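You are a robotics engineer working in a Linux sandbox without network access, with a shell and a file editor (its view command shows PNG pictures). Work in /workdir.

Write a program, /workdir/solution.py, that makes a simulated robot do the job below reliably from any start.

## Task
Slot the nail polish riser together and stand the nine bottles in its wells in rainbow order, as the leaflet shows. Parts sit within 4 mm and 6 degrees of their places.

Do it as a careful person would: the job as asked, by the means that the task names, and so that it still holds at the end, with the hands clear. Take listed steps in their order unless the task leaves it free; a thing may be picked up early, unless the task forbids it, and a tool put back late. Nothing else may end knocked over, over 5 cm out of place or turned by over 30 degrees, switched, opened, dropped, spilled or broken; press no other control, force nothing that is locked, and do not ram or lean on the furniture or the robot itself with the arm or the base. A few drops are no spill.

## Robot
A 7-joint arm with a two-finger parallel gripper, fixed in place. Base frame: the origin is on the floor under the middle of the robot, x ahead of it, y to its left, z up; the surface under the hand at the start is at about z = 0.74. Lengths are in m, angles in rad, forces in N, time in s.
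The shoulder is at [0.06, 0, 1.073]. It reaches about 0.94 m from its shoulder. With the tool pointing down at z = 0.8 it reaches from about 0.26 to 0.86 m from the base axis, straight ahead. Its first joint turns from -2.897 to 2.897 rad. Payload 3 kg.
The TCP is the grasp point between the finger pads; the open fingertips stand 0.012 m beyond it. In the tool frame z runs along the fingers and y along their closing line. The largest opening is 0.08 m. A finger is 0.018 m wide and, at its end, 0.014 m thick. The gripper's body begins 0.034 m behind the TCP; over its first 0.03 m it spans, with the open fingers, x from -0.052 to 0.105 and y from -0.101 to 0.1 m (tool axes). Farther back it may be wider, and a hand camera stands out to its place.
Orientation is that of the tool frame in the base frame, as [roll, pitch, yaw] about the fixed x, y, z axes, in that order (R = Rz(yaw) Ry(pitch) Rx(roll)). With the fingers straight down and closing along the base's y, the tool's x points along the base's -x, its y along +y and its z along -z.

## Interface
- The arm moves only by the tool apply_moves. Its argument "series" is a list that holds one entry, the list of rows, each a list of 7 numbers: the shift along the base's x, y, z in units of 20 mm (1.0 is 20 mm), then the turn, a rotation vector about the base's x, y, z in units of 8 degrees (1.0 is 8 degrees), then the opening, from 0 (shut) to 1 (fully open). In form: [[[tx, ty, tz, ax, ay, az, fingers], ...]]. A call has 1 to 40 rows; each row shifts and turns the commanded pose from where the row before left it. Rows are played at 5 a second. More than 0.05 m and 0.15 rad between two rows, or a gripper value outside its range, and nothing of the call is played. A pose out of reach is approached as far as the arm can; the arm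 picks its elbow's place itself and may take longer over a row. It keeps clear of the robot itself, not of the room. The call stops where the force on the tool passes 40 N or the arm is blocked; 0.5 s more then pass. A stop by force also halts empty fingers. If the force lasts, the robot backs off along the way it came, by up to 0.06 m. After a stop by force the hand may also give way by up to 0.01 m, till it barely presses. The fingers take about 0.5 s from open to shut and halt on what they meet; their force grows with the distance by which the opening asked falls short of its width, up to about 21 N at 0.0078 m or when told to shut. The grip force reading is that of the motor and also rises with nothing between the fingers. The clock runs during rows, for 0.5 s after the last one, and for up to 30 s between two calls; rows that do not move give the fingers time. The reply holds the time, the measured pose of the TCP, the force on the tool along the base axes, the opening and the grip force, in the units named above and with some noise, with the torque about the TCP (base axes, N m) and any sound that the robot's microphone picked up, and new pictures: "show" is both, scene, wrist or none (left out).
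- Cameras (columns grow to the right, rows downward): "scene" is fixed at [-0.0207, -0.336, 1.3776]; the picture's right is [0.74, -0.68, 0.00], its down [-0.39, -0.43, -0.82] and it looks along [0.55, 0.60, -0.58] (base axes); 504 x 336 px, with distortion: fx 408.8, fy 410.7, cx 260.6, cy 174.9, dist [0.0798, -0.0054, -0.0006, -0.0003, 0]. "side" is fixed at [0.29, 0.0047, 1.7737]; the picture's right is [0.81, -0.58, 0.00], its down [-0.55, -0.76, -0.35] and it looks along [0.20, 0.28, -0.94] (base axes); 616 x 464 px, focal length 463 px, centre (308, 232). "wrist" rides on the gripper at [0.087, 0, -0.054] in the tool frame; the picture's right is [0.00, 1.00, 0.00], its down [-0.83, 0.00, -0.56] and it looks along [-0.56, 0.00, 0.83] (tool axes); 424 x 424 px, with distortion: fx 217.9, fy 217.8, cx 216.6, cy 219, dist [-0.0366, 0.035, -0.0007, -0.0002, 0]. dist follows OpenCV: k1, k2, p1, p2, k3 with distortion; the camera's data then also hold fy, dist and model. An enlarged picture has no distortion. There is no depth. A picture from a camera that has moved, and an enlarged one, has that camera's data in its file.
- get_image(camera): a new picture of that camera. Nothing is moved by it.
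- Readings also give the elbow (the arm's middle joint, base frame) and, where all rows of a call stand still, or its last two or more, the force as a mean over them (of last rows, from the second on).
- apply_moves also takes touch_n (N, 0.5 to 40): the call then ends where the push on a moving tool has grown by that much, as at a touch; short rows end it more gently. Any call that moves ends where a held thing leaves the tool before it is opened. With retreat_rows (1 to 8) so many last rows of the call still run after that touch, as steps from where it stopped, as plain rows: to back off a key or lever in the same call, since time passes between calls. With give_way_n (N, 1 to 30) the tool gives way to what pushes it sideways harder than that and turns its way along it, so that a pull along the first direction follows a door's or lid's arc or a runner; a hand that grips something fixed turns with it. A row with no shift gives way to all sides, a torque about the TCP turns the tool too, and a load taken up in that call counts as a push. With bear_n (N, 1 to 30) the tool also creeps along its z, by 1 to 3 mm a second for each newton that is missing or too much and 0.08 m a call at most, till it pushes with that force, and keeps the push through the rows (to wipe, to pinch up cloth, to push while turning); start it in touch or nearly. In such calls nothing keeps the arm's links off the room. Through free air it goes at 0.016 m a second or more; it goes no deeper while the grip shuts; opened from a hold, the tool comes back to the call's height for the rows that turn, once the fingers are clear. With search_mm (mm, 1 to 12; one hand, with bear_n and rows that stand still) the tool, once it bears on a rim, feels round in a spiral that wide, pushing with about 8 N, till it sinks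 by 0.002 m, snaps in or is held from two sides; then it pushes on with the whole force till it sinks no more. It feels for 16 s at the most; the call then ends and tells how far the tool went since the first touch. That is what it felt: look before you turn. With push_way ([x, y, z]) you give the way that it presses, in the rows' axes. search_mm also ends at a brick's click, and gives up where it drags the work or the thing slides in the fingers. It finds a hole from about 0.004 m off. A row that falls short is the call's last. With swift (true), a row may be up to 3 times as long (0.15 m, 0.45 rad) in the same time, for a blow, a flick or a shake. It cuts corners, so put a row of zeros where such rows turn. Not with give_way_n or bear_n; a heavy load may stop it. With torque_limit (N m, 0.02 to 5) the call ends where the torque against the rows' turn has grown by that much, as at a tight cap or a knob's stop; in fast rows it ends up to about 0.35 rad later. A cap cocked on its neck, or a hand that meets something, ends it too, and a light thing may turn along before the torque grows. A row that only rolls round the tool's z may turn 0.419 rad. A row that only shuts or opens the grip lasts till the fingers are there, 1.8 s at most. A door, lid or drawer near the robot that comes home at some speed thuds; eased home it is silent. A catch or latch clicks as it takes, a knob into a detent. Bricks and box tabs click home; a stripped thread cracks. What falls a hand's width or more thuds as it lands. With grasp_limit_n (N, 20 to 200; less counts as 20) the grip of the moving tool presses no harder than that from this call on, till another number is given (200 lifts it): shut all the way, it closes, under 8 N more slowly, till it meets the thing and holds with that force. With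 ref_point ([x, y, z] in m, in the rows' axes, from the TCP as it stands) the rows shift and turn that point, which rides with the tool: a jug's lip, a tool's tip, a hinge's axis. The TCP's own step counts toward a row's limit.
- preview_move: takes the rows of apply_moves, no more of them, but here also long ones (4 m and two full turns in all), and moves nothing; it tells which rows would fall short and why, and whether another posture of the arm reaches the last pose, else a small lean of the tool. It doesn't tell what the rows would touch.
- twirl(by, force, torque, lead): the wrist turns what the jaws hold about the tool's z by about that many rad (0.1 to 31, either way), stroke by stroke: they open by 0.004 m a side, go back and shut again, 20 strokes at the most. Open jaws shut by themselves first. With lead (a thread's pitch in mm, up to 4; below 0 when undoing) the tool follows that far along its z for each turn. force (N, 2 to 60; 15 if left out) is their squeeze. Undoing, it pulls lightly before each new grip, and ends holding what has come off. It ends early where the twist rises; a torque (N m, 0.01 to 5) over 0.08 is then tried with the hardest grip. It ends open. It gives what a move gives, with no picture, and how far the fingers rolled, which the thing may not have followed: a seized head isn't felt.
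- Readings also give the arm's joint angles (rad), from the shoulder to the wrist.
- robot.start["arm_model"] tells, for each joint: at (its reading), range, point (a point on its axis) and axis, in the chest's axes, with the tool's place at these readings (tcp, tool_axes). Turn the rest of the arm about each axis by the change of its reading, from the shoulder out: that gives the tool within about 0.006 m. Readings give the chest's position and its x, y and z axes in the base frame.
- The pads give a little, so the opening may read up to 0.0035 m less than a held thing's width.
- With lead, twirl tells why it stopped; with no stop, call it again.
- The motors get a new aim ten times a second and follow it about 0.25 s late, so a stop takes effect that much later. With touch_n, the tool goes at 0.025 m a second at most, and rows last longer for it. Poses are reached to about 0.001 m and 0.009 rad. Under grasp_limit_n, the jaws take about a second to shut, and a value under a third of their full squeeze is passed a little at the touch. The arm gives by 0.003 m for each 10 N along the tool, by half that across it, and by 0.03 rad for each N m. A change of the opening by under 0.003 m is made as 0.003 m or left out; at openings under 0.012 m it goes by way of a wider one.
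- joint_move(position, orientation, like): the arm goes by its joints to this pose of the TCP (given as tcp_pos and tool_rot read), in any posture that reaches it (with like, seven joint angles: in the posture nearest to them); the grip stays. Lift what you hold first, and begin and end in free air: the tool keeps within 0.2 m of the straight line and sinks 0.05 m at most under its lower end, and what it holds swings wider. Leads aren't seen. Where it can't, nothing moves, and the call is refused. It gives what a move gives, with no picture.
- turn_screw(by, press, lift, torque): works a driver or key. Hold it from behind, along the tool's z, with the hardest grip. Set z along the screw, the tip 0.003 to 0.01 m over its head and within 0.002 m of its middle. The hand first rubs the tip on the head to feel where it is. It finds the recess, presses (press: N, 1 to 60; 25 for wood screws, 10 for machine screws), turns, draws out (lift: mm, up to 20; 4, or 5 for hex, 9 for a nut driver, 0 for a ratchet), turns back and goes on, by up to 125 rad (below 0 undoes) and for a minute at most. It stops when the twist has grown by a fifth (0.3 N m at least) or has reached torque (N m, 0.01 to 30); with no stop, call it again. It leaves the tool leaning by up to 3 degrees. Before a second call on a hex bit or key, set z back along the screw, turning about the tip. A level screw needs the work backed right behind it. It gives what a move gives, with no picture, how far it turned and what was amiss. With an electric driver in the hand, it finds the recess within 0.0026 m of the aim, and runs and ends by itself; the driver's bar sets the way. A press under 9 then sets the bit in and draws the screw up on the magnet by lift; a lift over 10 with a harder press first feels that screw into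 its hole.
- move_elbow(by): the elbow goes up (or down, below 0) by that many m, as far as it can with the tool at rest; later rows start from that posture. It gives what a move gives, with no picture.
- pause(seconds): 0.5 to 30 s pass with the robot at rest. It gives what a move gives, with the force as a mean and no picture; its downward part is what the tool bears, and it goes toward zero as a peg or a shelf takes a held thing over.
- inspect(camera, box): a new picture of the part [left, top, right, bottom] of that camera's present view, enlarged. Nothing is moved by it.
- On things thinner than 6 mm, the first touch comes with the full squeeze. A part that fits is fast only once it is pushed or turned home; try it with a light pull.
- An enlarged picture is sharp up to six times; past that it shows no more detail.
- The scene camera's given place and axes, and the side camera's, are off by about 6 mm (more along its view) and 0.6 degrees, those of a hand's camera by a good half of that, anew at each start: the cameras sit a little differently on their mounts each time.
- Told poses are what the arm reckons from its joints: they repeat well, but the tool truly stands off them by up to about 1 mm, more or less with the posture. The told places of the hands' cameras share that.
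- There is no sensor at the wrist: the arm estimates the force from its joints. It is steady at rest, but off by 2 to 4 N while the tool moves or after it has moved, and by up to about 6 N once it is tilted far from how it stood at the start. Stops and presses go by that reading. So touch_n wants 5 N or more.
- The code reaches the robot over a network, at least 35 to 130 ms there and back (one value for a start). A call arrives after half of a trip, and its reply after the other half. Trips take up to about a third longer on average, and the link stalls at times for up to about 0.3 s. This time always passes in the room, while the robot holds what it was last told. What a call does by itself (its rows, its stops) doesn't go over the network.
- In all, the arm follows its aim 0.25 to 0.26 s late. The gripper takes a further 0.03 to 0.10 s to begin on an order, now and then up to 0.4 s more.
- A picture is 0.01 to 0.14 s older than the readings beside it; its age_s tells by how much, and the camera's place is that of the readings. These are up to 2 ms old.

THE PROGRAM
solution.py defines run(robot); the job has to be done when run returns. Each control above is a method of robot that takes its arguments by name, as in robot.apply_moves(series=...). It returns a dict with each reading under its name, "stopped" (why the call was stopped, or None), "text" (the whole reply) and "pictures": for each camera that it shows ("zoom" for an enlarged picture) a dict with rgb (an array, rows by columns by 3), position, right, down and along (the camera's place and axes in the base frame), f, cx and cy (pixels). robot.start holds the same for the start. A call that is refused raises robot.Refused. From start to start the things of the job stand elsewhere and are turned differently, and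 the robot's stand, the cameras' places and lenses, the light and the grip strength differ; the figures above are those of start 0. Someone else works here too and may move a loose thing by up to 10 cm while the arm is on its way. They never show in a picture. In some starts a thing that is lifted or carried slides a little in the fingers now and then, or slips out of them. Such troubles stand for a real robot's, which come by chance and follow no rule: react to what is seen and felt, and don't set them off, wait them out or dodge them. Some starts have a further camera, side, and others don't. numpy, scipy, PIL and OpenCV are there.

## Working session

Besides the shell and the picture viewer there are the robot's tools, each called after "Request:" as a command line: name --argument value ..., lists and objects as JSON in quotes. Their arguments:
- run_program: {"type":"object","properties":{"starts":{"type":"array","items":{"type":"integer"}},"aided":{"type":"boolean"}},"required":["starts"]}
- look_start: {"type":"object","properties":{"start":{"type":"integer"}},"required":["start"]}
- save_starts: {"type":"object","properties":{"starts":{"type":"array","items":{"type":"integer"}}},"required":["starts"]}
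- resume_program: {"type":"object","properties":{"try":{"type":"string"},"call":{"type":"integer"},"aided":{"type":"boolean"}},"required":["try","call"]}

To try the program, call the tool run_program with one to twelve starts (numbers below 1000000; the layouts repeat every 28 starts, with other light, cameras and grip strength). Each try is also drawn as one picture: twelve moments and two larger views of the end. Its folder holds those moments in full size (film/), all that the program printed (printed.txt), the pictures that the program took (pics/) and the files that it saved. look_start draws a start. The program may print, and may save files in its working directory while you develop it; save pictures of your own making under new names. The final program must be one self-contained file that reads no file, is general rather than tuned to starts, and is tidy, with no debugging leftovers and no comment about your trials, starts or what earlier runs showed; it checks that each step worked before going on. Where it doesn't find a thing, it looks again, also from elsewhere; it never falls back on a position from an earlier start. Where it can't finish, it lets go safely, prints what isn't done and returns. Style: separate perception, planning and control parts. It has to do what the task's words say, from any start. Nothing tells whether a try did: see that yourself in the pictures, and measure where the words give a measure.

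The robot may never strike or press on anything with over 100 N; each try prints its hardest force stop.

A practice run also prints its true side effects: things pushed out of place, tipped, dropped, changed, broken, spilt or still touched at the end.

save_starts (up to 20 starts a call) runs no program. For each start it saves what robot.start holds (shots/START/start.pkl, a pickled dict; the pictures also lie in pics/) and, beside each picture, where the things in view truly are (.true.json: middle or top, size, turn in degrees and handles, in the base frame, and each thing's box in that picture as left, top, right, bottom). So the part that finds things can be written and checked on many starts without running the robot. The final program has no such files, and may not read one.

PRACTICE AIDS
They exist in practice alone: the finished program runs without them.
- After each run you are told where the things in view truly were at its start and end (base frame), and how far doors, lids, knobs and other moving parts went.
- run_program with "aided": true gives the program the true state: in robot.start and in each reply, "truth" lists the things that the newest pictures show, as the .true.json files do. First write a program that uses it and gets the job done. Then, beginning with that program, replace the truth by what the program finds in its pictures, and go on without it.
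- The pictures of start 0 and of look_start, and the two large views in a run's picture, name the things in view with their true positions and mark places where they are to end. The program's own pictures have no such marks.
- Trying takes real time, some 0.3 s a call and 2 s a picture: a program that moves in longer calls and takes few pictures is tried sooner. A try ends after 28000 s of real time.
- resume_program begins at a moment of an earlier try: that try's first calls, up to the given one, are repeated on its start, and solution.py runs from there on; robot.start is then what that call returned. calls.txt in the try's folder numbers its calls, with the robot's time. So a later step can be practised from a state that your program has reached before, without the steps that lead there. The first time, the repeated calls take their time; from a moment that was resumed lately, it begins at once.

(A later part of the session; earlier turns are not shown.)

```bash
cd /workdir && cat src/60_control.py src/70_job.py; cat dev/build.sh dev/trace.py dev/tr.py dev/show.py dev/lib.py
```

```text
# ======================================================================================
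# Control
# ======================================================================================

class Arm:
    """Moves the hand, works the fingers and takes pictures with the hand's camera."""

    def __init__(self, robot):
        self.robot = robot
        self.note(robot.start)
        self.aim, self.opening = self.pose, OPEN
        picture = robot.start["pictures"]["wrist"]
        self.camera = Camera()
        self.eye = inverse(self.pose) @ camera_pose(picture)
        self.frame_size = np.array(np.shape(picture["rgb"])[1::-1])
        self.lens = picture["f"], np.array([picture["cx"], picture["cy"]])

    def note(self, reply):
        self.pose = pose_of(reply["tcp_pos"], Rotation.from_euler("xyz", reply["tool_rot"]).as_rotvec())
        self.width = reply["width"]

    def play(self, poses, **options):
        """Runs through these poses, one to a row. Returns why the arm stopped short, or None."""
        for first in range(0, len(poses), 40):
            rows = []
            for pose in poses[first:first + 40]:
                shift = (pose[:3, 3] - self.aim[:3, 3]) / (20 * MM)
                turn = turn_of(pose[:3, :3] @ self.aim[:3, :3].T) / (8 * DEG)
                rows.append([*map(float, shift), *map(float, turn), float(self.opening / OPEN)])
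                self.aim = pose
            reply = self.robot.apply_moves(series=[rows], **options)
            self.note(reply)
            if reply["stopped"] or distance(self.pose, self.aim) > 6 * MM:
                self.aim = self.pose
                return reply["stopped"] or "the hand fell short"
        return None

    def follow(self, waypoints, stride=40 * MM, **options):
        """Goes through the waypoints in straight lines, with a short halt at each."""
        poses = [self.aim]
        for waypoint in waypoints:
            if not np.allclose(waypoint, poses[-1], atol=1e-5):
                poses += poses_between(poses[-1], waypoint, stride, 0.13) + [waypoint]
        return self.play(poses[1:], **options)

    def feel(self, waypoints, force=10, stride=10 * MM):
        """As `follow`, but slowly, and only till the hand meets this much resistance."""
        return self.follow(waypoints, stride, touch_n=force)

    def set_fingers(self, opening):
        self.opening = min(opening, OPEN)
        self.play([self.aim] * 3)

    def wait(self, seconds):
        self.note(self.robot.pause(seconds=seconds))

    def look(self, load, zoom=1.0, toward=None):
        """A view, enlarged about the point `toward` as far as the frame allows. `load(tool)` is what the hand holds."""
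        f, middle = self.lens
        if toward is not None:
            local = moved(inverse(self.pose @ self.eye), toward)
            middle = middle + f * local[:2] / local[2]
        half = self.frame_size / 2 / zoom
        middle = np.clip(middle, half, self.frame_size - half)
        corners = [float(value) for value in (*(middle - half), *(middle + half))]
        picture = self.robot.inspect(camera="wrist", box=corners)["pictures"]["zoom"]
        self.pose = camera_pose(picture) @ inverse(self.eye)
        return View(picture, self.camera, self.pose, self.width, load(self.pose))


# ======================================================================================
# The job
# ======================================================================================

class Setback(Exception):
    """A step didn't work out. The job takes a new look and goes on from what it finds."""


class Stuck(Exception):
    """The job can't go on."""


class Lookout:
    """Takes the hand to where it can see, and keeps the world model up to date."""

    def __init__(self, arm, world, planner):
        self.arm, self.world, self.planner = arm, world, planner

    def travel(self, end):
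        path = self.planner.path(self.arm.aim, end, max(self.arm.width, self.arm.opening))
        trouble = self.arm.follow(path) if path else "there is no free way"
        if trouble:
            raise Setback(trouble)

    def look(self, zoom=1.0, toward=None):
        return self.arm.look(self.world.load, zoom, toward)

    def views_of(self, target, away, sides, zoom=1.0):
        """Views of a point from these (turn, pitch) sides in degrees, as far as the arm can get there."""
        views = []
        for turn, pitch in sides:
            pose = self.planner.viewpoint(self.arm.eye, target, away, yaw_of(target) + turn * DEG, pitch * DEG)
            if pose is not None:
                self.travel(pose)
                views.append(self.look(zoom))
        return views

    def overview(self, turn=0, pitch=23):
        """Views that together cover the felt and the table round it."""
        targets = [moved(self.world.felt, (x, -0.12, FELT_Z - TABLE_Z)) for x in (-0.3, 0, 0.3)]
        if np.linalg.norm(targets[0] - self.arm.pose[:3, 3]) > np.linalg.norm(targets[-1] - self.arm.pose[:3, 3]):
            targets.reverse()
        return [view for target in targets for view in self.views_of(target, 0.46, [(turn, pitch)])]

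    def survey(self):
        """Finds the felt and the base, calibrates the hand's camera on the base, then finds the other things."""
        world, camera = self.world, self.arm.camera
        for turn, pitch in ((0, 23), (60, 10), (-60, 10)):
            views = self.overview(turn, pitch)
            felt, score = find_felt(views) if views else (None, 0)
            if score > 0.3:
                world.set_felt(felt)
                camera.grey = felt_grey(views, felt)
                world.find_first_base(views)
            if not world.base.lost:
                break
        else:
            raise Stuck("the base is nowhere to be seen")
        close = self.views_of(world.base.middle, 0.34, ((-80, 6), (0, 26), (0, -6), (90, 17), (170, 11)), 1.8)
        mount = calibrate(world.base, views + close, [])
        if mount is None:
            world.base.lost = True
            raise Setback("the views of the base don't agree")
        camera.mount = mount
        world.measure_riser(close, (5, 5, 4, 2, 2, 2))
        world.find_surroundings(views)
        world.find(views)
        bottles = [part.middle for part in world.loose() if part.shape is BOTTLE]
        if bottles:
            views += self.views_of(np.mean(bottles, 0), 0.36, ((90, 3), (0, 26)), 1.5)
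            world.recheck(views)
            world.find(views)

    def search(self):
        """Looks for what is lost: first where it was, then all over the table and from other sides."""
        world = self.world
        for stage, (turn, pitch) in enumerate(((0, 15), (0, 23), (70, 10), (-70, 10))):
            last_seen = world.missing()[0].middle * (1, 1, 0) + UP * (FELT_Z + 20 * MM)
            views = self.overview(turn, pitch) if stage else []
            views += self.views_of(last_seen, 0.36, ((turn + 45, pitch), (turn - 45, pitch)), 1.0)
            world.recheck(views)
            world.find(views, thorough=stage > 0)
            if not world.missing():
                return

    def inspect_riser(self):
        """Checks every part of the riser in new views from both sides of its front."""
        world = self.world
        front = wrapped(yaw_of(world.base.pose[:3, 1]) - yaw_of(world.base.middle)) / DEG
        views = self.views_of(world.base.middle + UP * 70 * MM, 0.33, ((front - 30, 15), (front + 30, 15)), 1.4)
        world.recheck(views)


class Handler:
    """Carries out moves, and checks each of their steps in a picture."""

    # Where a part is tried next (mm from where it seems to belong) after it has met the rim of its place.
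    TRIALS = ((0, 0), (0, 0), (0, -1.3), (0, 1.3), (1.3, 0), (-1.3, 0), (0, -2.5), (0, 2.5), (2.5, 0), (-2.5, 0))

    def __init__(self, arm, world, lookout):
        self.arm, self.world, self.lookout = arm, world, lookout

    def feel(self, *waypoints):
        if trouble := self.arm.feel(waypoints):
            raise Setback(trouble)

    def rise(self, height):
        if trouble := self.arm.follow([shifted(self.arm.aim, UP * height)], 20 * MM):
            raise Setback(trouble)

    def close_look(self, shape, pose):
        return self.lookout.look(1.5 if shape is BOTTLE else 1.0, moved(pose, shape.middle))

    def check_surroundings(self, view):
        known = self.world.loose()
        self.world.review(view)
        if gone := [part for part in known if part.lost]:
            raise Setback("%s is no longer where it was" % gone[0].name)

    def check_hold(self, view):
        if not self.world.measure_hold(view):
            raise Setback("%s isn't seen in the hand" % self.world.held.name)

    def locate(self, move, view, spread):
        """The pose at which the hand has the move's grip on its part, as this view shows the part."""
        part = move.part
        if not self.world.measure(part, [view], spread):
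            part.lost = True
            raise Setback("%s is no longer where it was" % part.name)
        shift, turn = mismatch(part.shape, part.pose, move.pick.part)
        if shift > 5 * MM or turn > 6 * DEG:
            raise Setback("%s lies a little differently" % part.name)
        return aligned(part.shape, part.pose, move.pick.part) @ move.grip.pose

    def pick(self, move):
        arm, part = self.arm, move.part
        arm.opening = move.pick.opening
        self.lookout.travel(shifted(move.pick.tool, UP * HOVER))
        view = self.lookout.look()
        tool = self.locate(move, view, (3, 3, 1, 1, 1, 2))
        self.check_surroundings(view)
        self.feel(shifted(tool, UP * 60 * MM), tool)
        tool = self.locate(move, self.close_look(part.shape, part.pose), (1.5, 1.5, 0.7, 0.7, 0.7, 1))
        if distance(tool, arm.pose) > 2 * MM:
            self.feel(tool)
        arm.set_fingers(0)
        if abs(arm.width - move.grip.width) > 4 * MM:
            arm.set_fingers(move.pick.opening)
            part.lost = True
            raise Setback("the fingers didn't close on %s" % part.name)
        self.world.take(part, arm.pose, move.grip.pose)
        self.rise(25 * MM)

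    def carry(self, move):
        """Takes the held part to above where it is to go. Returns whether it is still held as it was."""
        hold = self.world.hold
        self.lookout.travel(shifted(move.put.tool, UP * HOVER))
        view = self.lookout.look()
        self.check_hold(view)
        if move.place:
            self.measure_seat(move, view, (3, 3, 1, 0.5, 0.5, 1.5))
        else:
            self.check_surroundings(view)
        shift, turn = mismatch(move.part.shape, hold, self.world.hold)
        return shift < 25 * MM and turn < 6 * DEG

    def measure_seat(self, move, view, spread):
        """The pose that the move's part gets in its place, as this view shows the riser."""
        world, place = self.world, move.place
        if world.measure_riser([view], spread) is False:
            world.base.lost = True
            raise Setback("the riser is no longer where it was")
        for _, carrier in world.carriers(place):
            world.measure(carrier, [view], (0.5, 0.5, 0.3, 0.2, 0.4, 0.2))
        seat = aligned(place.shape, world.seat(place), move.put.part)
        if distance(seat, move.put.part) > 5 * MM:
            raise Setback("the riser stands a little differently")
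        return seat

    def tool_for(self, pose, lift=0.0, offset=(0, 0)):
        """The hand's pose that has the held part at this pose, lifted and shifted along the part's own x and y."""
        return shifted(pose, UP * lift + pose[:3, :2] @ offset) @ inverse(self.world.hold)

    def put(self, move):
        if move.place:
            self.insert(move)
        else:
            self.set_down(move)
        self.release(move)

    def insert(self, move):
        """Lowers the held part into its place; where it meets the rim, lifts it, looks again and tries anew."""
        arm, world, part, depth = self.arm, self.world, move.part, move.place.depth
        seat = aligned(part.shape, world.seat(move.place), move.put.part)
        self.feel(self.tool_for(seat, 55 * MM), self.tool_for(seat, depth + 12 * MM))
        for offset in np.array(self.TRIALS) * MM:
            view = self.close_look(part.shape, seat)
            self.check_hold(view)
            seat = self.measure_seat(move, view, (1, 1, 0.5, 0.2, 0.2, 0.4))
            arm.feel([self.tool_for(seat, depth + 4 * MM, offset), self.tool_for(seat, -3 * MM, offset)], 6, 3 * MM)
            self.check_hold(self.close_look(part.shape, seat))
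            shift, turn = mismatch(part.shape, part.pose, seat)
            if shift < 3.5 * MM and turn < 3 * DEG:
                part.pose = seat
                return
            self.rise(depth + 8 * MM - (part.pose[2, 3] - seat[2, 3]))
        move.place, move.put.part = None, move.pick.part
        raise Setback("%s won't go into its place" % part.name)

    def set_down(self, move):
        self.feel(self.tool_for(move.put.part, 55 * MM), self.tool_for(move.put.part, 15 * MM))
        self.check_hold(self.close_look(move.part.shape, move.put.part))
        self.arm.feel([self.tool_for(move.put.part, 6 * MM), self.tool_for(move.put.part, -5 * MM)], 6, 3 * MM)
        move.part.pose = self.arm.pose @ self.world.hold

    def release(self, move):
        world, part = self.world, move.part
        self.arm.set_fingers(move.put.opening)
        world.held = None
        self.rise(HOVER)
        view = self.lookout.look()
        if move.place:
            world.measure_riser([view], (1, 1, 0.5, 0.2, 0.2, 0.4))
        if not world.measure(part, [view], (0.7, 0.7, 0.5, 0.5, 0.7, 0.5) if move.place else (2, 2, 2, 1, 1, 2)):
            part.lost = True
            raise Setback("%s didn't stay where it was put" % part.name)


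class Job:
    """Works through the leaflet, one move at a time, from whatever state the pictures show."""

    MAX_SETBACKS = 30

    def __init__(self, robot):
        self.arm = Arm(robot)
        self.world = World(find_felt([View(robot.start["pictures"]["scene"])])[0])
        self.planner = Planner(Reach(robot.start), self.world)
        self.lookout = Lookout(self.arm, self.world, self.planner)
        self.handler = Handler(self.arm, self.world, self.lookout)
        self.surveyed = False
        self.move = None

    def step(self):
        """Does the next thing that is called for. Returns whether the job is seen to be done."""
        world, planner = self.world, self.planner
        if not self.surveyed:
            self.lookout.survey()
            self.surveyed = True
        elif world.held and not world.base.lost:
            if not planner.put_down(self.move):
                raise Stuck("there is no room to put %s down" % world.held.name)
            if self.handler.carry(self.move):
                self.handler.put(self.move)
        elif world.missing():
            self.lookout.search()
            if world.missing():
                raise Stuck("%s can't be found" % world.missing()[0].name)
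        elif planner.open_places():
            self.move = planner.next_move()
            if self.move is None:
                raise Stuck("the next part can't be got at")
            self.handler.pick(self.move)
        else:
            self.lookout.inspect_riser()
            return not world.missing() and not planner.open_places()
        return False

    def recover(self):
        """After a setback: notes a part that has slipped out of the fingers, and lifts the hand clear."""
        arm, world = self.arm, self.world
        if world.held and arm.width < self.move.grip.width - 5 * MM:
            world.held.pose, world.held.lost = arm.pose @ world.hold, True
            world.held = None
            arm.wait(2.0)
        if not all(self.planner.are_free([arm.aim], OPEN, 8 * MM)):
            arm.feel([shifted(arm.aim, UP * HOVER)], 20)

    def work(self):
        setbacks = 0
        while True:
            try:
                if self.step():
                    return
            except Setback as setback:
                print("Setback:", setback)
                self.recover()
                setbacks += 1
                if setbacks == self.MAX_SETBACKS:
                    raise Stuck("too much has gone wrong") from setback


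def run(robot):
    job = Job(robot)
    try:
        job.work()
        print("The riser is built and the nine bottles stand in rainbow order.")
    except Stuck as reason:
        print("Stopped: %s. Not done: %s." % (reason, ", ".join(place.name for place in PLACES if not job.world.occupant(place))))
#!/bin/bash
cd /workdir
if [ "$1" = final ]; then cat src/*.py > solution.py; else cat src/*.py dev/trace.py > solution.py; fi
python -c "import ast;ast.parse(open('solution.py').read())" && python -m pyflakes solution.py 2>/dev/null | head


# ---- dev tracing (not part of the final program) ----
import pickle as _pickle, time as _time, sys as _sys, traceback as _tb
_plain_run = run
def run(robot):
    LOG = []; T0 = _time.time(); state = dict(n=0, clock=0, truth=None, job=None, pic=0)
    trace = open('trace.txt', 'w')
    def note(*a): print('%4d %5.0f' % (state['n'], state['clock']), *a, file=trace, flush=True)
    class Proxy:
        start = robot.start; Refused = robot.Refused
        def __getattr__(s, k):
            f = getattr(robot, k)
            def g(**kw):
                r = f(**kw); state['n'] += 1; state['clock'] = r.get('clock', state['clock'])
                if k == 'inspect': state['truth'] = r.get('truth'); state['pic'] = state['n']
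                if r.get('stopped') and kw.get('touch_n') != 6: note('   stop:', r['stopped'], 'w', r.get('width'), 'F', r.get('wrist_force'))
                if 'sound' in r.get('text', '').lower() or 'heard' in r.get('text', '').lower(): note('   text:', [l for l in r['text'].split('\n') if 'sound' in l.lower() or 'heard' in l.lower()])
                return r
            return g
    SH = {'riser base': BASE, 'stepped side panel': PANEL, 'riser shelf': SHELF, 'polish bottle': BOTTLE}
    def err(th):
        tr = [t for t in (state['truth'] or []) if SH.get(t['name']) is th.shape]
        if not tr: return ''
        t = min(tr, key=lambda t: np.linalg.norm(th.middle - t['centre']))
        return 'err %s tilt %.1f/%s' % (((th.middle - t['centre']) / MM).round(1), tilt_of(th.pose) / DEG, t.get('tilt'))
    def rel(a, b):
        d = inverse(a) @ b; return np.r_[d[:3, 3] / MM, turn_of(d) / DEG].round(1)
    np.set_printoptions(suppress=True, linewidth=200)
    def wrap(cls, name, before=None, after=None):
        f = getattr(cls, name)
        def g(self, *a, **k):
            c = before(self, *a, **k) if before else None
            r = f(self, *a, **k)
            if after: after(self, r, c, *a, **k)
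            return r
        setattr(cls, name, g)
    def snap():
        w = state['job'].world
        return dict(felt=w.felt, things=[(t.name, t.pose.copy(), t.lost) for t in [w.base] + w.parts], held=w.held and w.held.name, hold=w.hold,
                    clutter={k: (t.pose, t.shape.corners.min(0), t.shape.corners.max(0)) for k, t in w.clutter.items()})
    def looked(self, v, c, *a, **k):
        v.n = state['pic']
        who = [f.name for f in _tb.extract_stack() if f.name not in ('g', 'looked', 'look', 'close_look')][-1]
        LOG.append(dict(n=v.n, who=who, tool=v.tool, width=self.width, truth=state['truth'], world=snap(), mount=self.camera.mount, grey=self.camera.grey))
    wrap(Job, '__init__', before=lambda s, r: state.update(job=s))
    wrap(Arm, 'look', after=looked)
    G = globals(); plain_fit = G['fit']
    def fit2(*a, **k):
        state['fit'] = r = plain_fit(*a, **k); return r
    G['fit'] = fit2
    def fs(): return 'm %.2f n %d' % (state['fit'].match, state['fit'].count)
    wrap(World, 'measure', before=lambda s, p, *a: p.pose, after=lambda s, r, c, p, v, sp: note('  measure', p.name, r, fs(), rel(c, p.pose), err(p)) if r is False or (len(v) == 1 and r and 'review' not in [f.name for f in _tb.extract_stack()]) else None)
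    wrap(World, 'measure_riser', before=lambda s, *a: s.base.pose, after=lambda s, r, c, v, sp: note('  riser', r, fs(), rel(c, s.base.pose), err(s.base)))
    wrap(World, 'measure_hold', before=lambda s, v: s.hold, after=lambda s, r, c, v: note('  hold', r, fs(), rel(np.eye(4), s.hold @ inverse(c)), err(s.held)))
    wrap(World, 'find', after=lambda s, r, c, *a, **k: note('find -> missing', [t.name for t in s.missing()]))
    wrap(Lookout, 'survey', after=lambda s, r, c: note('surveyed; mount', rel(np.eye(4), s.arm.camera.mount), 'real %.0fs' % (_time.time() - T0)))
    wrap(Handler, 'pick', before=lambda s, m: note('PICK', m.part.name, '->', m.place and m.place.name, 'cost %.1f' % m.cost, 'at', m.part.middle.round(3), 'tilt %.0f' % (tilt_of(m.part.pose) / DEG), 'pick', (tool_angles(m.pick.tool) / DEG).round(), 'put', (tool_angles(m.put.tool) / DEG).round(), 'open %.0f' % (m.pick.opening / MM), 'real %.0fs' % (_time.time() - T0)))
    wrap(Handler, 'carry', before=lambda s, m: note('PUT', m.part.name, '->', m.place and m.place.name))
    def felt_(s, r, c, wps, force=10, stride=0):
        if force == 6: note('  INSERT left', ((s.pose[:3, 3] - wps[-1][:3, 3]) / MM).round(1), 'rot', rel(wps[-1], s.pose)[3:])
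    wrap(Arm, 'feel', after=felt_)
    wrap(Job, 'recover', before=lambda s: note('SETBACK', _sys.exc_info()[1]))
    try:
        _plain_run(Proxy())
    except Exception:
        note(_tb.format_exc()); print(_tb.format_exc()[-1500:])
    import resource; note('END real %.0fs cpu %.0fs mem %d' % (_time.time() - T0, _time.process_time(), resource.getrusage(0).ru_maxrss / 1024))
    _pickle.dump(dict(log=LOG, end=snap(), start={k: v for k, v in robot.start.items() if k != 'pictures'}), open('trace.pkl', 'wb'))
from lib import *
import json
def trace(run):
    d=glob.glob('/workdir/runs/%s*'%run)[0]; T=pickle.load(open(d+'/trace.pkl','rb')); T['dir']=d
    T['by']={l['n']:l for l in T['log']}
    for l,f in zip(T['log'],sorted(glob.glob(d+'/pics/*_zoom.png'),key=lambda f:int(f.split('/')[-1].split('_')[0]))): l['file']=f[:-4]
    return T
def world_of(sn):
    W=World(sn['felt'])
    for t,(n,p,lost) in zip([W.base]+W.parts,sn['things']): t.pose,t.lost=frame_of(p[:3,3],*p[:3,:3].T),lost
    for k,(p,lo,hi) in sn['clutter'].items():
        W.clutter[k]=Thing(k,HOLDER if k=='holder' else Shape([box(*zip(lo/MM,hi/MM),12)]),p)
    W.held=next((t for t in W.parts if t.name==sn['held']),None); W.hold=sn['hold']
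    W.by={t.name:t for t in [W.base]+W.parts}
    return W
def pic(T,n,kind='zoom'):
    f=T['by'][n]['file']; p=json.load(open(f+'.json')); p['rgb']=cv2.imread(f+'.png')[...,::-1].copy(); return p
def view(T,n,W=None,cam=None):
    l=T['by'][n]; W=W or world_of(l['world']); last=T['log'][-1]
    v=View(pic(T,n),cam or Camera(last['mount'],last['grey']),l['tool'],l['width'],W.load(l['tool'])); v.truth=l['truth']; v.n=n
    return v,W
import sys; sys.path.insert(0,'/workdir/dev')
from tr import *
T=trace(sys.argv[1]); ns=[int(a) for a in sys.argv[2].split(',')]; over=len(sys.argv)>3 and sys.argv[3]=='o'; k=float(sys.argv[4]) if len(sys.argv)>4 else 1
ims=[]
for n in ns:
    v,W=view(T,n)
    if over:
        th=W.things()+([W.load(v.tool)] if W.held else [])
        ims.append(draw(v,[t for t in th if t.shape.edges is not None],W.things(),k=k,held=W.held and W.held.name))
    else: ims.append(cv2.resize(v.rgb,None,fx=k,fy=k,interpolation=cv2.INTER_CUBIC))
sheet(ims,'/tmp/v/s.png',min(len(ns),int(3.01/k)),ns); print('ok')
import sys,glob,pickle,time,types,os
import numpy as np, cv2
np.set_printoptions(precision=2,suppress=True,linewidth=170)
sys.path.insert(0,'/workdir/dev')
from sheet import sheet
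_src=''.join(open(f).read() for f in sorted(glob.glob('/workdir/src/*.py')))
open('/tmp/built.py','w').write(_src)
sys.path.insert(0,'/tmp')
import built
from built import *
LOGS={int(p.split('start')[1].split('/')[0]):p for p in sorted(glob.glob('/workdir/runs/0[01][80]_start*/log.pkl'))}
SH={'riser base':BASE,'stepped side panel':PANEL,'riser shelf':SHELF,'polish bottle':BOTTLE,'panel holder':HOLDER,'beige felt board':FELT}
def load(s):
    D=pickle.load(open(LOGS[s],'rb'))
    D['cam']=Camera()
    D['views']=[View(l['pic'],D['cam'],l['tool'],l['width']) for l in D['log']]
    D['things']=truth_things(D['truth'])
    return D
def truth_things(truth):
    out=[]
    for i,t in enumerate(truth):
        sh=SH.get(t['name'])
        if sh is None: continue
        P=flat_pose(*t['centre'],t['yaw']*DEG)@pose_of((0,0,-t['size'][2]/2))
        th=Thing(t['name'].split()[-1]+str(i),sh,P); th.t=t; out.append(th)
    return out
def draw(view,things,others=(),k=2,held=None,img=None):
    im=cv2.resize(view.rgb,None,fx=k,fy=k,interpolation=cv2.INTER_CUBIC) if img is None else img
    for t in things:
        for o in outlines_of(t,[view],others,held is not None and t.name==held):
            w=o.measure().misses(t.pose,1.0)[1]
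            for p,ww in zip(o.pixels,w):
                cv2.circle(im,tuple(np.round(((p+.5)*k-.5)*4).astype(int)),4,(0,255,0) if ww>.5 else (255,0,255),-1,cv2.LINE_AA,2)
    return im
def rel(a,b):
    d=inverse(a)@b; return np.r_[d[:3,3]/MM,turn_of(d)/DEG]
def world(s):
    D=load(s); w=pickle.load(open('/tmp/worlds.pkl','rb'))[s]; D['cam'].mount,D['cam'].grey=w['cam']; D['felt']=w['felt']
    D['known']=[Thing(n,BOTTLE if n in COLOURS else dict(base=BASE,shel=SHELF,pane=PANEL,hold=HOLDER)[n[:4]],p) for n,p in w['things']]
    return D
def full_world(s):
    D=world(s); W=World(D['felt']); reach=Reach(D['start'])
    K={t.name:t for t in D['known']}
    away=flat_pose(0,0,0,yaw_of(K['base'].pose[:3,3])-np.pi/2)
    W.base.pose,W.base.lost=aligned(BASE,K['base'].pose,away),False
    for p in W.parts:
        n=p.name if p.name in K else p.name[:5]+str(int(p.name[-1])-1)
        p.pose,p.lost=K[n].pose,False
    W.clutter['holder']=K['holder']; W.clutter['cloth']=find_cloth(D['views'][:3],W.felt)
    return D,W,reach
```

```bash
cd /workdir && ls runs && grep -vE "^ *[0-9]+ +[0-9]+ +measure" runs/015_start3/trace.txt | head -70 | cut -c1-190
```

```text
003_start0
004_start14
005_start1
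006_start1
007_start1
008_start0
008_start14
008_start17
008_start18
010_start13
010_start21
010_start22
010_start24
010_start27
010_start4
010_start7
010_start70
011_start0
012_start0
013_start0
014_start0
014_start1
014_start4
015_start0
015_start1
015_start2
015_start3
015_start5
015_start6
015_start7
015_start9
  16    34   riser True m 0.99 n 1150 [ 1.  -3.6 -1.6 -0.3  0.2 -0.1] err [-0.9  0.2  0.1] tilt 0.1/0
  16    34 find -> missing []
  20    53   riser True m 0.96 n 999 [ 0.1  0.   0.2 -0.   0.   0. ] err [-0.8  0.2  0.3] tilt 0.1/0
  20    53 find -> missing []
  20    53 surveyed; mount [-1.1  1.2  0.8  0.1 -0.3  0.1] real 151s
  20    53 PICK panel 1 -> left panel cost 0.4 at [ 0.616 -0.121  0.803] tilt 0 pick [0. 0. 0.] put [93.  0.  0.] open 16 real 181s
  26    82 PUT panel 1 -> left panel
  28    86   hold True m 0.87 n 112 [-0.4 -0.2  0.2 -0.   0.2  0.1] err [0.2 0.6 0.1] tilt 0.4/0
  28    86   riser True m 0.99 n 69 [ 0.7 -0.2 -0.4 -0.1  0.   0. ] err [-0.1  0.  -0.1] tilt 0.2/0
  30    90   hold True m 0.86 n 111 [ 0.3 -0.  -0.4  0.  -0.4  0. ] err [ 0.1 -0.  -0.4] tilt 0.5/0
  30    90   riser True m 0.92 n 60 [-0.2 -0.  -0.1  0.  -0.  -0.1] err [-0.4 -0.  -0.2] tilt 0.2/0
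  31    93   INSERT left [-1.5  0.7  7.3] rot [ 0.4 -0.1  0.2]
  32    93   hold True m 0.87 n 112 [ 0.  -0.1 -0.1  0.2  0.3 -0. ] err [0.  0.4 0.3] tilt 0.6/1
  34    95   hold True m 0.85 n 112 [ 0.1  0.   0.   0.1 -0.   0. ] err [-0.1  0.1  0.2] tilt 0.3/1
  34    95   riser True m 0.90 n 52 [-1.1 -0.3 -0.  -0.  -0.  -0.1] err [-0.5 -0.4 -0.2] tilt 0.2/0
  35    97   INSERT left [-0.7 -0.6 12.8] rot [-0.3 -0.1 -0.2]
  36    97   hold True m 0.89 n 112 [ 0.  -0.  -0.1  0.  -0.1  0.1] err [-0.1 -0.1 -0.3] tilt 0.4/1
  38    98   hold True m 0.88 n 111 [-0.1 -0.   0.4  0.   0.2  0.1] err [-0.3 -0.3 -0.5] tilt 0.6/1
  38    98   riser True m 0.91 n 47 [-0.5  0.1  0.1  0.  -0.   0.2] err [-0.  -0.3 -0.1] tilt 0.2/0
  39   101   INSERT left [ 0.4  0.9 11.2] rot [-0.4  0.2  0.1]
  40   101   hold True m 0.88 n 110 [ 0.   0.  -0.2 -0.  -0.   0. ] err [-0.6  0.6  0.5] tilt 0.6/1
  42   102   hold True m 0.87 n 111 [-0.  -0.   0.1 -0.   0.   0. ] err [-0.4 -0.  -0.1] tilt 0.7/1
  42   102   riser True m 0.91 n 49 [-0.1 -0.1  0.  -0.  -0.   0.1] err [-0.1 -0.4 -0.1] tilt 0.2/0
  43   104   INSERT left [-0.1 -0.6 12.6] rot [ 0.  -0.2  0.1]
  44   104   hold True m 0.89 n 111 [-0.2  0.   0.2 -0.   0.2 -0. ] err [-0.4  0.8  0.2] tilt 0.3/0
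  46   106   hold True m 0.87 n 112 [ 0.1  0.   0.  -0.  -0.  -0. ] err [-0.6  0.7 -0.6] tilt 0.3/0
  46   106   riser True m 0.94 n 47 [-0.1  0.1  0.   0.  -0.  -0. ] err [-0.2 -0.3 -0.1] tilt 0.2/0
  47   108   INSERT left [-0.1  0.3 11.6] rot [-0.1  0.1  0. ]
  48   108   hold True m 0.87 n 112 [ 0.1  0.  -0.4 -0.1 -0.2 -0. ] err [-0.3  0.1 -0.3] tilt 0.3/0
  50   109   hold True m 0.86 n 112 [-0.   0.   0.1 -0.   0.  -0. ] err [-0.4  0.2  0.2] tilt 0.3/0
  50   109   riser True m 0.92 n 48 [ 0.1 -0.  -0.  -0.  -0.  -0. ] err [-0.1 -0.3 -0.1] tilt 0.2/0
  51   111   INSERT left [-0.3 -0.3 13.7] rot [ 0.1  0.2 -0.1]
  52   111   hold True m 0.86 n 112 [ 0.   0.  -0.2 -0.  -0.1 -0. ] err [-0.8  0.3 -0.5] tilt 0.2/0
  54   113   hold True m 0.87 n 111 [-0.  -0.   0.2 -0.   0.1  0. ] err [ 0.1  0.3 -0.1] tilt 0.4/1
  54   113   riser True m 0.93 n 52 [-0. -0. -0.  0. -0.  0.] err [-0.1 -0.3 -0.1] tilt 0.2/0
  55   115   INSERT left [-0.3 -0.1 11.8] rot [ 0.5  0.3 -0. ]
  56   115   hold True m 0.87 n 112 [ 0.1  0.  -0.3  0.  -0.  -0. ] err [-0.2 -0.1 -0.1] tilt 0.6/1
  58   116   hold True m 0.90 n 112 [-0.2  0.   0.4  0.   0.3  0. ] err [-0.1  0.4  0.1] tilt 0.3/0
  58   116   riser True m 0.93 n 48 [ 0.2 -0.2 -0.  -0.  -0.   0. ] err [ 0.1 -0.5 -0.2] tilt 0.2/0
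  59   119   INSERT left [ 0.6 -0.2 13.2] rot [-0.4 -0.6 -0.1]
  60   119   hold True m 0.84 n 111 [ 0.   0.  -0.2 -0.  -0.1 -0. ] err [ 0.1  0.3 -0.4] tilt 0.7/1
  62   120   hold True m 0.85 n 111 [ 0.1  0.  -0.2  0.  -0.1  0. ] err [-0.1 -0.4 -0. ] tilt 0.8/1
  62   120   riser True m 0.93 n 47 [-0.2  0.   0.  -0.   0.  -0. ] err [-0.1 -0.5 -0.2] tilt 0.2/0
  63   122   INSERT left [-0.6 -0.1 13.7] rot [ 0.  -0.2 -0.2]
  64   122   hold True m 0.89 n 112 [-0.1  0.   0.4  0.   0.2 -0. ] err [-0. -0.  0.] tilt 0.2/0
  66   124   hold True m 0.86 n 111 [ 0.1 -0.  -0.4  0.  -0.2  0. ] err [ 0.1 -0.   0.4] tilt 0.1/0
  66   124   riser True m 0.92 n 47 [ 0.1  0.3  0.1  0.  -0.   0. ] err [ 0.  -0.2 -0.1] tilt 0.2/0
  67   126   INSERT left [1.1 0.2 1.7] rot [0.1 0.2 0.3]
  68   126   hold True m 0.90 n 112 [-0.1 -0.   0.3  0.1  0.2 -0. ] err [-0.7 -0.   0.1] tilt 0.6/1
  71   130   riser True m 0.78 n 296 [-1.2  0.2 -0.3  0.   0.1 -0.3] err [-0.1 -0.1 -0.4] tilt 0.2/0
  71   130 PICK panel 2 -> right panel cost 0.1 at [ 0.616 -0.169  0.803] tilt 1 pick [-0. -0. -1.] put [93.  0.  0.] open 24 real 518s
  77   142 PUT panel 2 -> right panel
  79   147   hold True m 0.92 n 123 [ 0.6 -0.2 -0.2  0.  -0.2  0.1] err [-1.1  0.8 -0.3] tilt 0.4/0
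  79   147   riser True m 0.96 n 67 [-0.4  0.4  0.3  0.1 -0.  -0. ] err [-0.5  0.2 -0.1] tilt 0.0/0
  81   151   hold True m 0.88 n 122 [ 0.1 -0.1 -0.1 -0.  -0.1  0.1] err [-0.1  0.6 -0.1] tilt 0.3/0
  81   151   riser True m 0.99 n 47 [ 0.2 -0.  -0.  -0.  -0.   0. ] err [-0.3  0.2 -0.1] tilt 0.0/0
  82   154   INSERT left [0.5 0.1 3.3] rot [-0.1  0.2  0.2]
  83   154   hold True m 0.88 n 123 [ 0.1 -0.  -0.1  0.  -0.1  0. ] err [-0.4  0.2 -0.1] tilt 0.1/0
  86   157   riser True m 0.75 n 298 [-0.1  0.2 -0.  -0.1  0.  -0. ] err [-0.4  0.4 -0.2] tilt 0.0/0
  86   157 PICK shelf 3 -> bottom shelf cost 0.2 at [0.45  0.499 0.749] tilt 1 pick [98.  0. -1.] put [ 3.  0. -0.] open 62 real 620s
  92   170 PUT shelf 3 -> bottom shelf
  94   175   hold True m 0.95 n 131 [ 0.2 -0.3  0.  -0.4 -0.   0. ] err [-0.5  0.3 -0.4] tilt 0.2/1
  94   175   riser True m 0.81 n 66 [-0.1 -0.6  0.2  0.  -0.1 -0.1] err [-0.4 -0.2  0. ] tilt 0.0/0
  96   179   hold True m 0.94 n 131 [-0.  -0.   0.1 -0.3 -0.  -0.1] err [-0.3 -0.2 -0. ] tilt 0.4/1
  96   179   riser True m 0.79 n 34 [ 1.1  0.4 -0.4  0.1  0.   0. ] err [ 0.7  0.3 -0.4] tilt 0.0/0
  97   182   INSERT left [0.1 0.2 3.1] rot [ 0.3 -0.1 -0.2]
  98   182   hold True m 0.93 n 131 [-0.  -0.1  0.  -0.1  0.   0. ] err [-0.8  0.3  0.2] tilt 0.2/0
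 101   186   riser True m 0.86 n 383 [ 0.8  0.6 -2.1 -0.1  0.1  0.1] err [ 1.4  0.9 -2.4] tilt 0.0/0
 101   186 PICK panel 1 -> left panel cost 0.0 at [0.475 0.231 0.802] tilt 0 pick [93.  0.  0.] put [93.  0.  0.] open 24 real 722s
 108   199 PUT panel 1 -> left panel
```

```bash
cd /workdir && grep -l "search_mm\|bear_n" runs/*/calls.txt; ls runs/015_start3; sed -n 28,36p runs/015_start3/calls.txt | cut -c1-250; grep -vE "^ *[0-9]+ +[0-9]+ +(hold|riser True)" runs/015_start3/trace.txt | sed -n 28,75p | cut -c1-170
```

```text
calls.txt
film
film.png
pics
printed.txt
solution.py
trace.pkl
trace.txt
28 86.6 s inspect
29 90.2 s apply_moves
30 90.4 s inspect
31 93.2 s apply_moves
32 93.3 s inspect
33 94.6 s apply_moves
34 94.7 s inspect
35 96.9 s apply_moves
36 97.1 s inspect
  92   170 PUT shelf 3 -> bottom shelf
  97   182   INSERT left [0.1 0.2 3.1] rot [ 0.3 -0.1 -0.2]
 101   186   measure shelf 3 True m 0.70 n 184 [ 0.3  0.  -1.3  0.   1.   0.1] err [ 0.7  0.3 -3.3] tilt 0.0/0
 101   186 PICK panel 1 -> left panel cost 0.0 at [0.475 0.231 0.802] tilt 0 pick [93.  0.  0.] put [93.  0.  0.] open 24 real 722s
 103   191   measure panel 1 True m 0.75 n 126 [ 0.6 -0.3 -2.7  0.   0.1 -0.1] err [-1.   0.9 -4.2] tilt 0.0/0
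 105   195   measure panel 1 True m 0.52 n 94 [ 0.9  0.6 -2.9 -1.2 -0.   0.8] err [-0.3  2.6 -4.7] tilt 0.0/0
 108   199 PUT panel 1 -> left panel
 110   201   riser False m 0.29 n 162 [ 0.  0.  0.  0. -0. -0.] err [ 1.4  0.9 -2.4] tilt 0.0/0
 112   206   riser False m 0.12 n 108 [ 0.  0.  0.  0. -0. -0.] err [ 1.4  0.9 -2.4] tilt 0.0/0
 113   208   INSERT left [-0.9 -1.  14.6] rot [0.3 0.  0.2]
 116   210   riser False m 0.21 n 111 [ 0.  0.  0.  0. -0. -0.] err [ 1.4  0.9 -2.4] tilt 0.0/0
 117   212   INSERT left [ 0.1  0.7 15.2] rot [-0.2 -0.   0.1]
 120   213   riser False m 0.23 n 104 [ 0.  0.  0.  0. -0. -0.] err [ 1.4  0.9 -2.4] tilt 0.0/0
 121   215   INSERT left [ 0.4 -0.3 13.6] rot [ 0.  -0.1 -0.2]
 124   217   riser False m 0.20 n 107 [ 0.  0.  0.  0. -0. -0.] err [ 1.4  0.9 -2.4] tilt 0.0/0
 125   219   INSERT left [-0.4  0.5 15.2] rot [ 0.  -0.  -0.3]
 128   220   riser False m 0.22 n 103 [ 0.  0.  0.  0. -0. -0.] err [ 1.4  0.9 -2.4] tilt 0.0/0
 129   222   INSERT left [-0.  -0.4 14.9] rot [-0.   0.1  0.2]
 132   224   riser False m 0.21 n 107 [ 0.  0.  0.  0. -0. -0.] err [ 1.4  0.9 -2.4] tilt 0.0/0
 133   226   INSERT left [-0.3  0.3 15.1] rot [-0.1 -0.2  0.2]
 136   227   riser False m 0.20 n 93 [ 0.  0.  0.  0. -0. -0.] err [ 1.4  0.9 -2.4] tilt 0.0/0
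 137   229   INSERT left [ 0.6  0.2 13. ] rot [ 0.   0.4 -0.2]
 140   231   riser False m 0.20 n 120 [ 0.  0.  0.  0. -0. -0.] err [ 1.4  0.9 -2.4] tilt 0.0/0
 141   233   INSERT left [-0.7 -0.3 15.2] rot [-0.   0.  -0.1]
 144   234   riser False m 0.17 n 105 [ 0.  0.  0.  0. -0. -0.] err [ 1.4  0.9 -2.4] tilt 0.0/0
 145   236   INSERT left [-0.1  0.1 15.2] rot [-0.1 -0.3 -0.1]
 148   238   riser False m 0.17 n 108 [ 0.  0.  0.  0. -0. -0.] err [ 1.4  0.9 -2.4] tilt 0.0/0
 149   240   INSERT left [ 0.8 -0.4 15.1] rot [ 0.1 -0.1  0.4]
 151   241 SETBACK panel 1 won't go into its place
 152   246 PUT panel 1 -> None
 157   256   INSERT left [ 0.  -0.   5.1] rot [0.  0.1 0. ]
 160   259   measure panel 1 True m 0.82 n 195 [-0.3  0.  -0.3 -0.5 -0.   0.4] err [-0.8 -0.1 -0.6] tilt 0.7/0
 160   259 PICK panel 2 -> left panel cost 0.0 at [0.69  0.243 0.801] tilt 0 pick [93.  0.  0.] put [93.  0.  0.] open 24 real 1149s
 162   263 SETBACK panel 2 is no longer where it was
 166   270   riser False m 0.31 n 817 [ 0.  0.  0.  0. -0. -0.] err [ 1.4  0.9 -2.4] tilt 0.0/0
 166   270 find -> missing []
 166   270 PICK panel 1 -> left panel cost 0.0 at [0.467 0.5   0.789] tilt 1 pick [135.  -1.  -0.] put [93.  0.  0.] open 24 real 1177s
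 168   281   measure panel 1 True m 0.80 n 187 [-0.3 -0.7  0.1  0.  -0.2  0.2] err [-1.1  0.1 -0.7] tilt 0.7/0
 170   286   measure panel 1 True m 0.82 n 148 [ 0.2 -0.8  0.5 -0.5 -0.1 -0.3] err [-0.8  0.  -0.2] tilt 0.3/0
 172   289 PUT panel 1 -> left panel
 174   292   riser False m 0.27 n 166 [ 0.  0.  0.  0. -0. -0.] err [ 1.4  0.9 -2.4] tilt 0.0/0
 176   296   riser False m 0.13 n 140 [ 0.  0.  0.  0. -0. -0.] err [ 1.4  0.9 -2.4] tilt 0.0/0
 177   299   INSERT left [ 1.9  0.4 15.2] rot [ 0.3  0.2 -0.2]
 180   301   riser False m 0.17 n 122 [ 0.  0.  0.  0. -0. -0.] err [ 1.4  0.9 -2.4] tilt 0.0/0
 181   303   INSERT left [-0.1  0.1 14.9] rot [-0.6 -0.2 -0.2]
 184   305   riser False m 0.17 n 121 [ 0.  0.  0.  0. -0. -0.] err [ 1.4  0.9 -2.4] tilt 0.0/0
 185   308   INSERT left [ 0.3 -0.1  4.5] rot [ 0.1 -0.1  0.3]
 189   312   riser False m 0.27 n 220 [ 0.  0.  0.  0. -0. -0.] err [ 1.4  0.9 -2.4] tilt 0.0/0
```

```bash
cd /workdir && for s in 0 1 2 3 5 6 7 9; do echo "start $s"; gawk '
/PUT /{ if(name!="") printf "%s[%s] ", name, seq; name=$4; if($5!="->") name=name $5; seq="" }
/INSERT/{ gsub(/[\[\]]/," "); seq=seq sprintf("%.0f ", $7) }
/ hold /{ l=$0; sub(/^[^\[]*\[/,"",l); split(l,a,/[ \]]+/); i=(a[1]=="")?2:1; d=sqrt(a[i]^2+a[i+1]^2+a[i+2]^2); if(d>2.5) seq=seq sprintf("S%.0f ",d); if($4=="False") seq=seq "F " }
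/left the tool/{ seq=seq "DROP " }
END{printf "%s[%s]\n", name, seq}' runs/015_start$s/trace.txt | cut -c1-420; done
```

```text
start 0
panel1[13 3 ] panel2[12 3 ] shelf1[S3 3 ] shelf3[S3 4 ] shelf2[3 ] red[19 20 19 20 20 19 19 19 19 19 ] red[6 ]
start 1
panel2[4 ] panel1[4 ] shelf3[3 DROP DROP ] shelf1[2 ] shelf2[2 ] orange[19 19 19 19 19 19 19 19 19 18 ] orange[5 ]
start 2
panel2[3 ] panel1[12 13 3 ] shelf3[4 ] shelf1[4 ] shelf2[4 ] orange[19 20 20 20 20 19 19 10 20 20 ] orange[S3 5 ]
start 3
panel1[7 13 11 13 12 14 12 13 14 2 ] panel2[3 ] shelf3[3 ] panel1[S9 15 15 14 15 15 15 13 15 15 15 ] panel1[5 ] panel1[15 15 4 ]
start 5
panel2[S22 4 ] panel1[4 ] shelf3[4 ] shelf1[S6 3 ] shelf2[3 ] yellow[16 19 19 19 19 19 19 19 19 19 ] yellow[7 ]
start 6
panel1[3 ] panel2[3 ] shelf3[20 4 ] shelf1[3 ] shelf2[3 ] orange[16 16 16 16 16 6 16 16 16 6 ] orange[5 ] orange[6 ] yellow[6 16 16 15 16 6 ] red[7 8 9 18 17 9 9 17 9 9 ] red[8 ] red[6 8 9 9 9 9 18 9 9 9 ] red[6 ] red[DROP DROP ]
start 7
panel2[4 ] panel1[14 4 ] shelf3[4 ] shelf1[3 ] shelf2[4 ] yellow[4 ]
start 9
panel1[11 4 ] panel2[12 4 ] shelf3[3 ] shelf2[3 ] shelf1[17 4 ]
```

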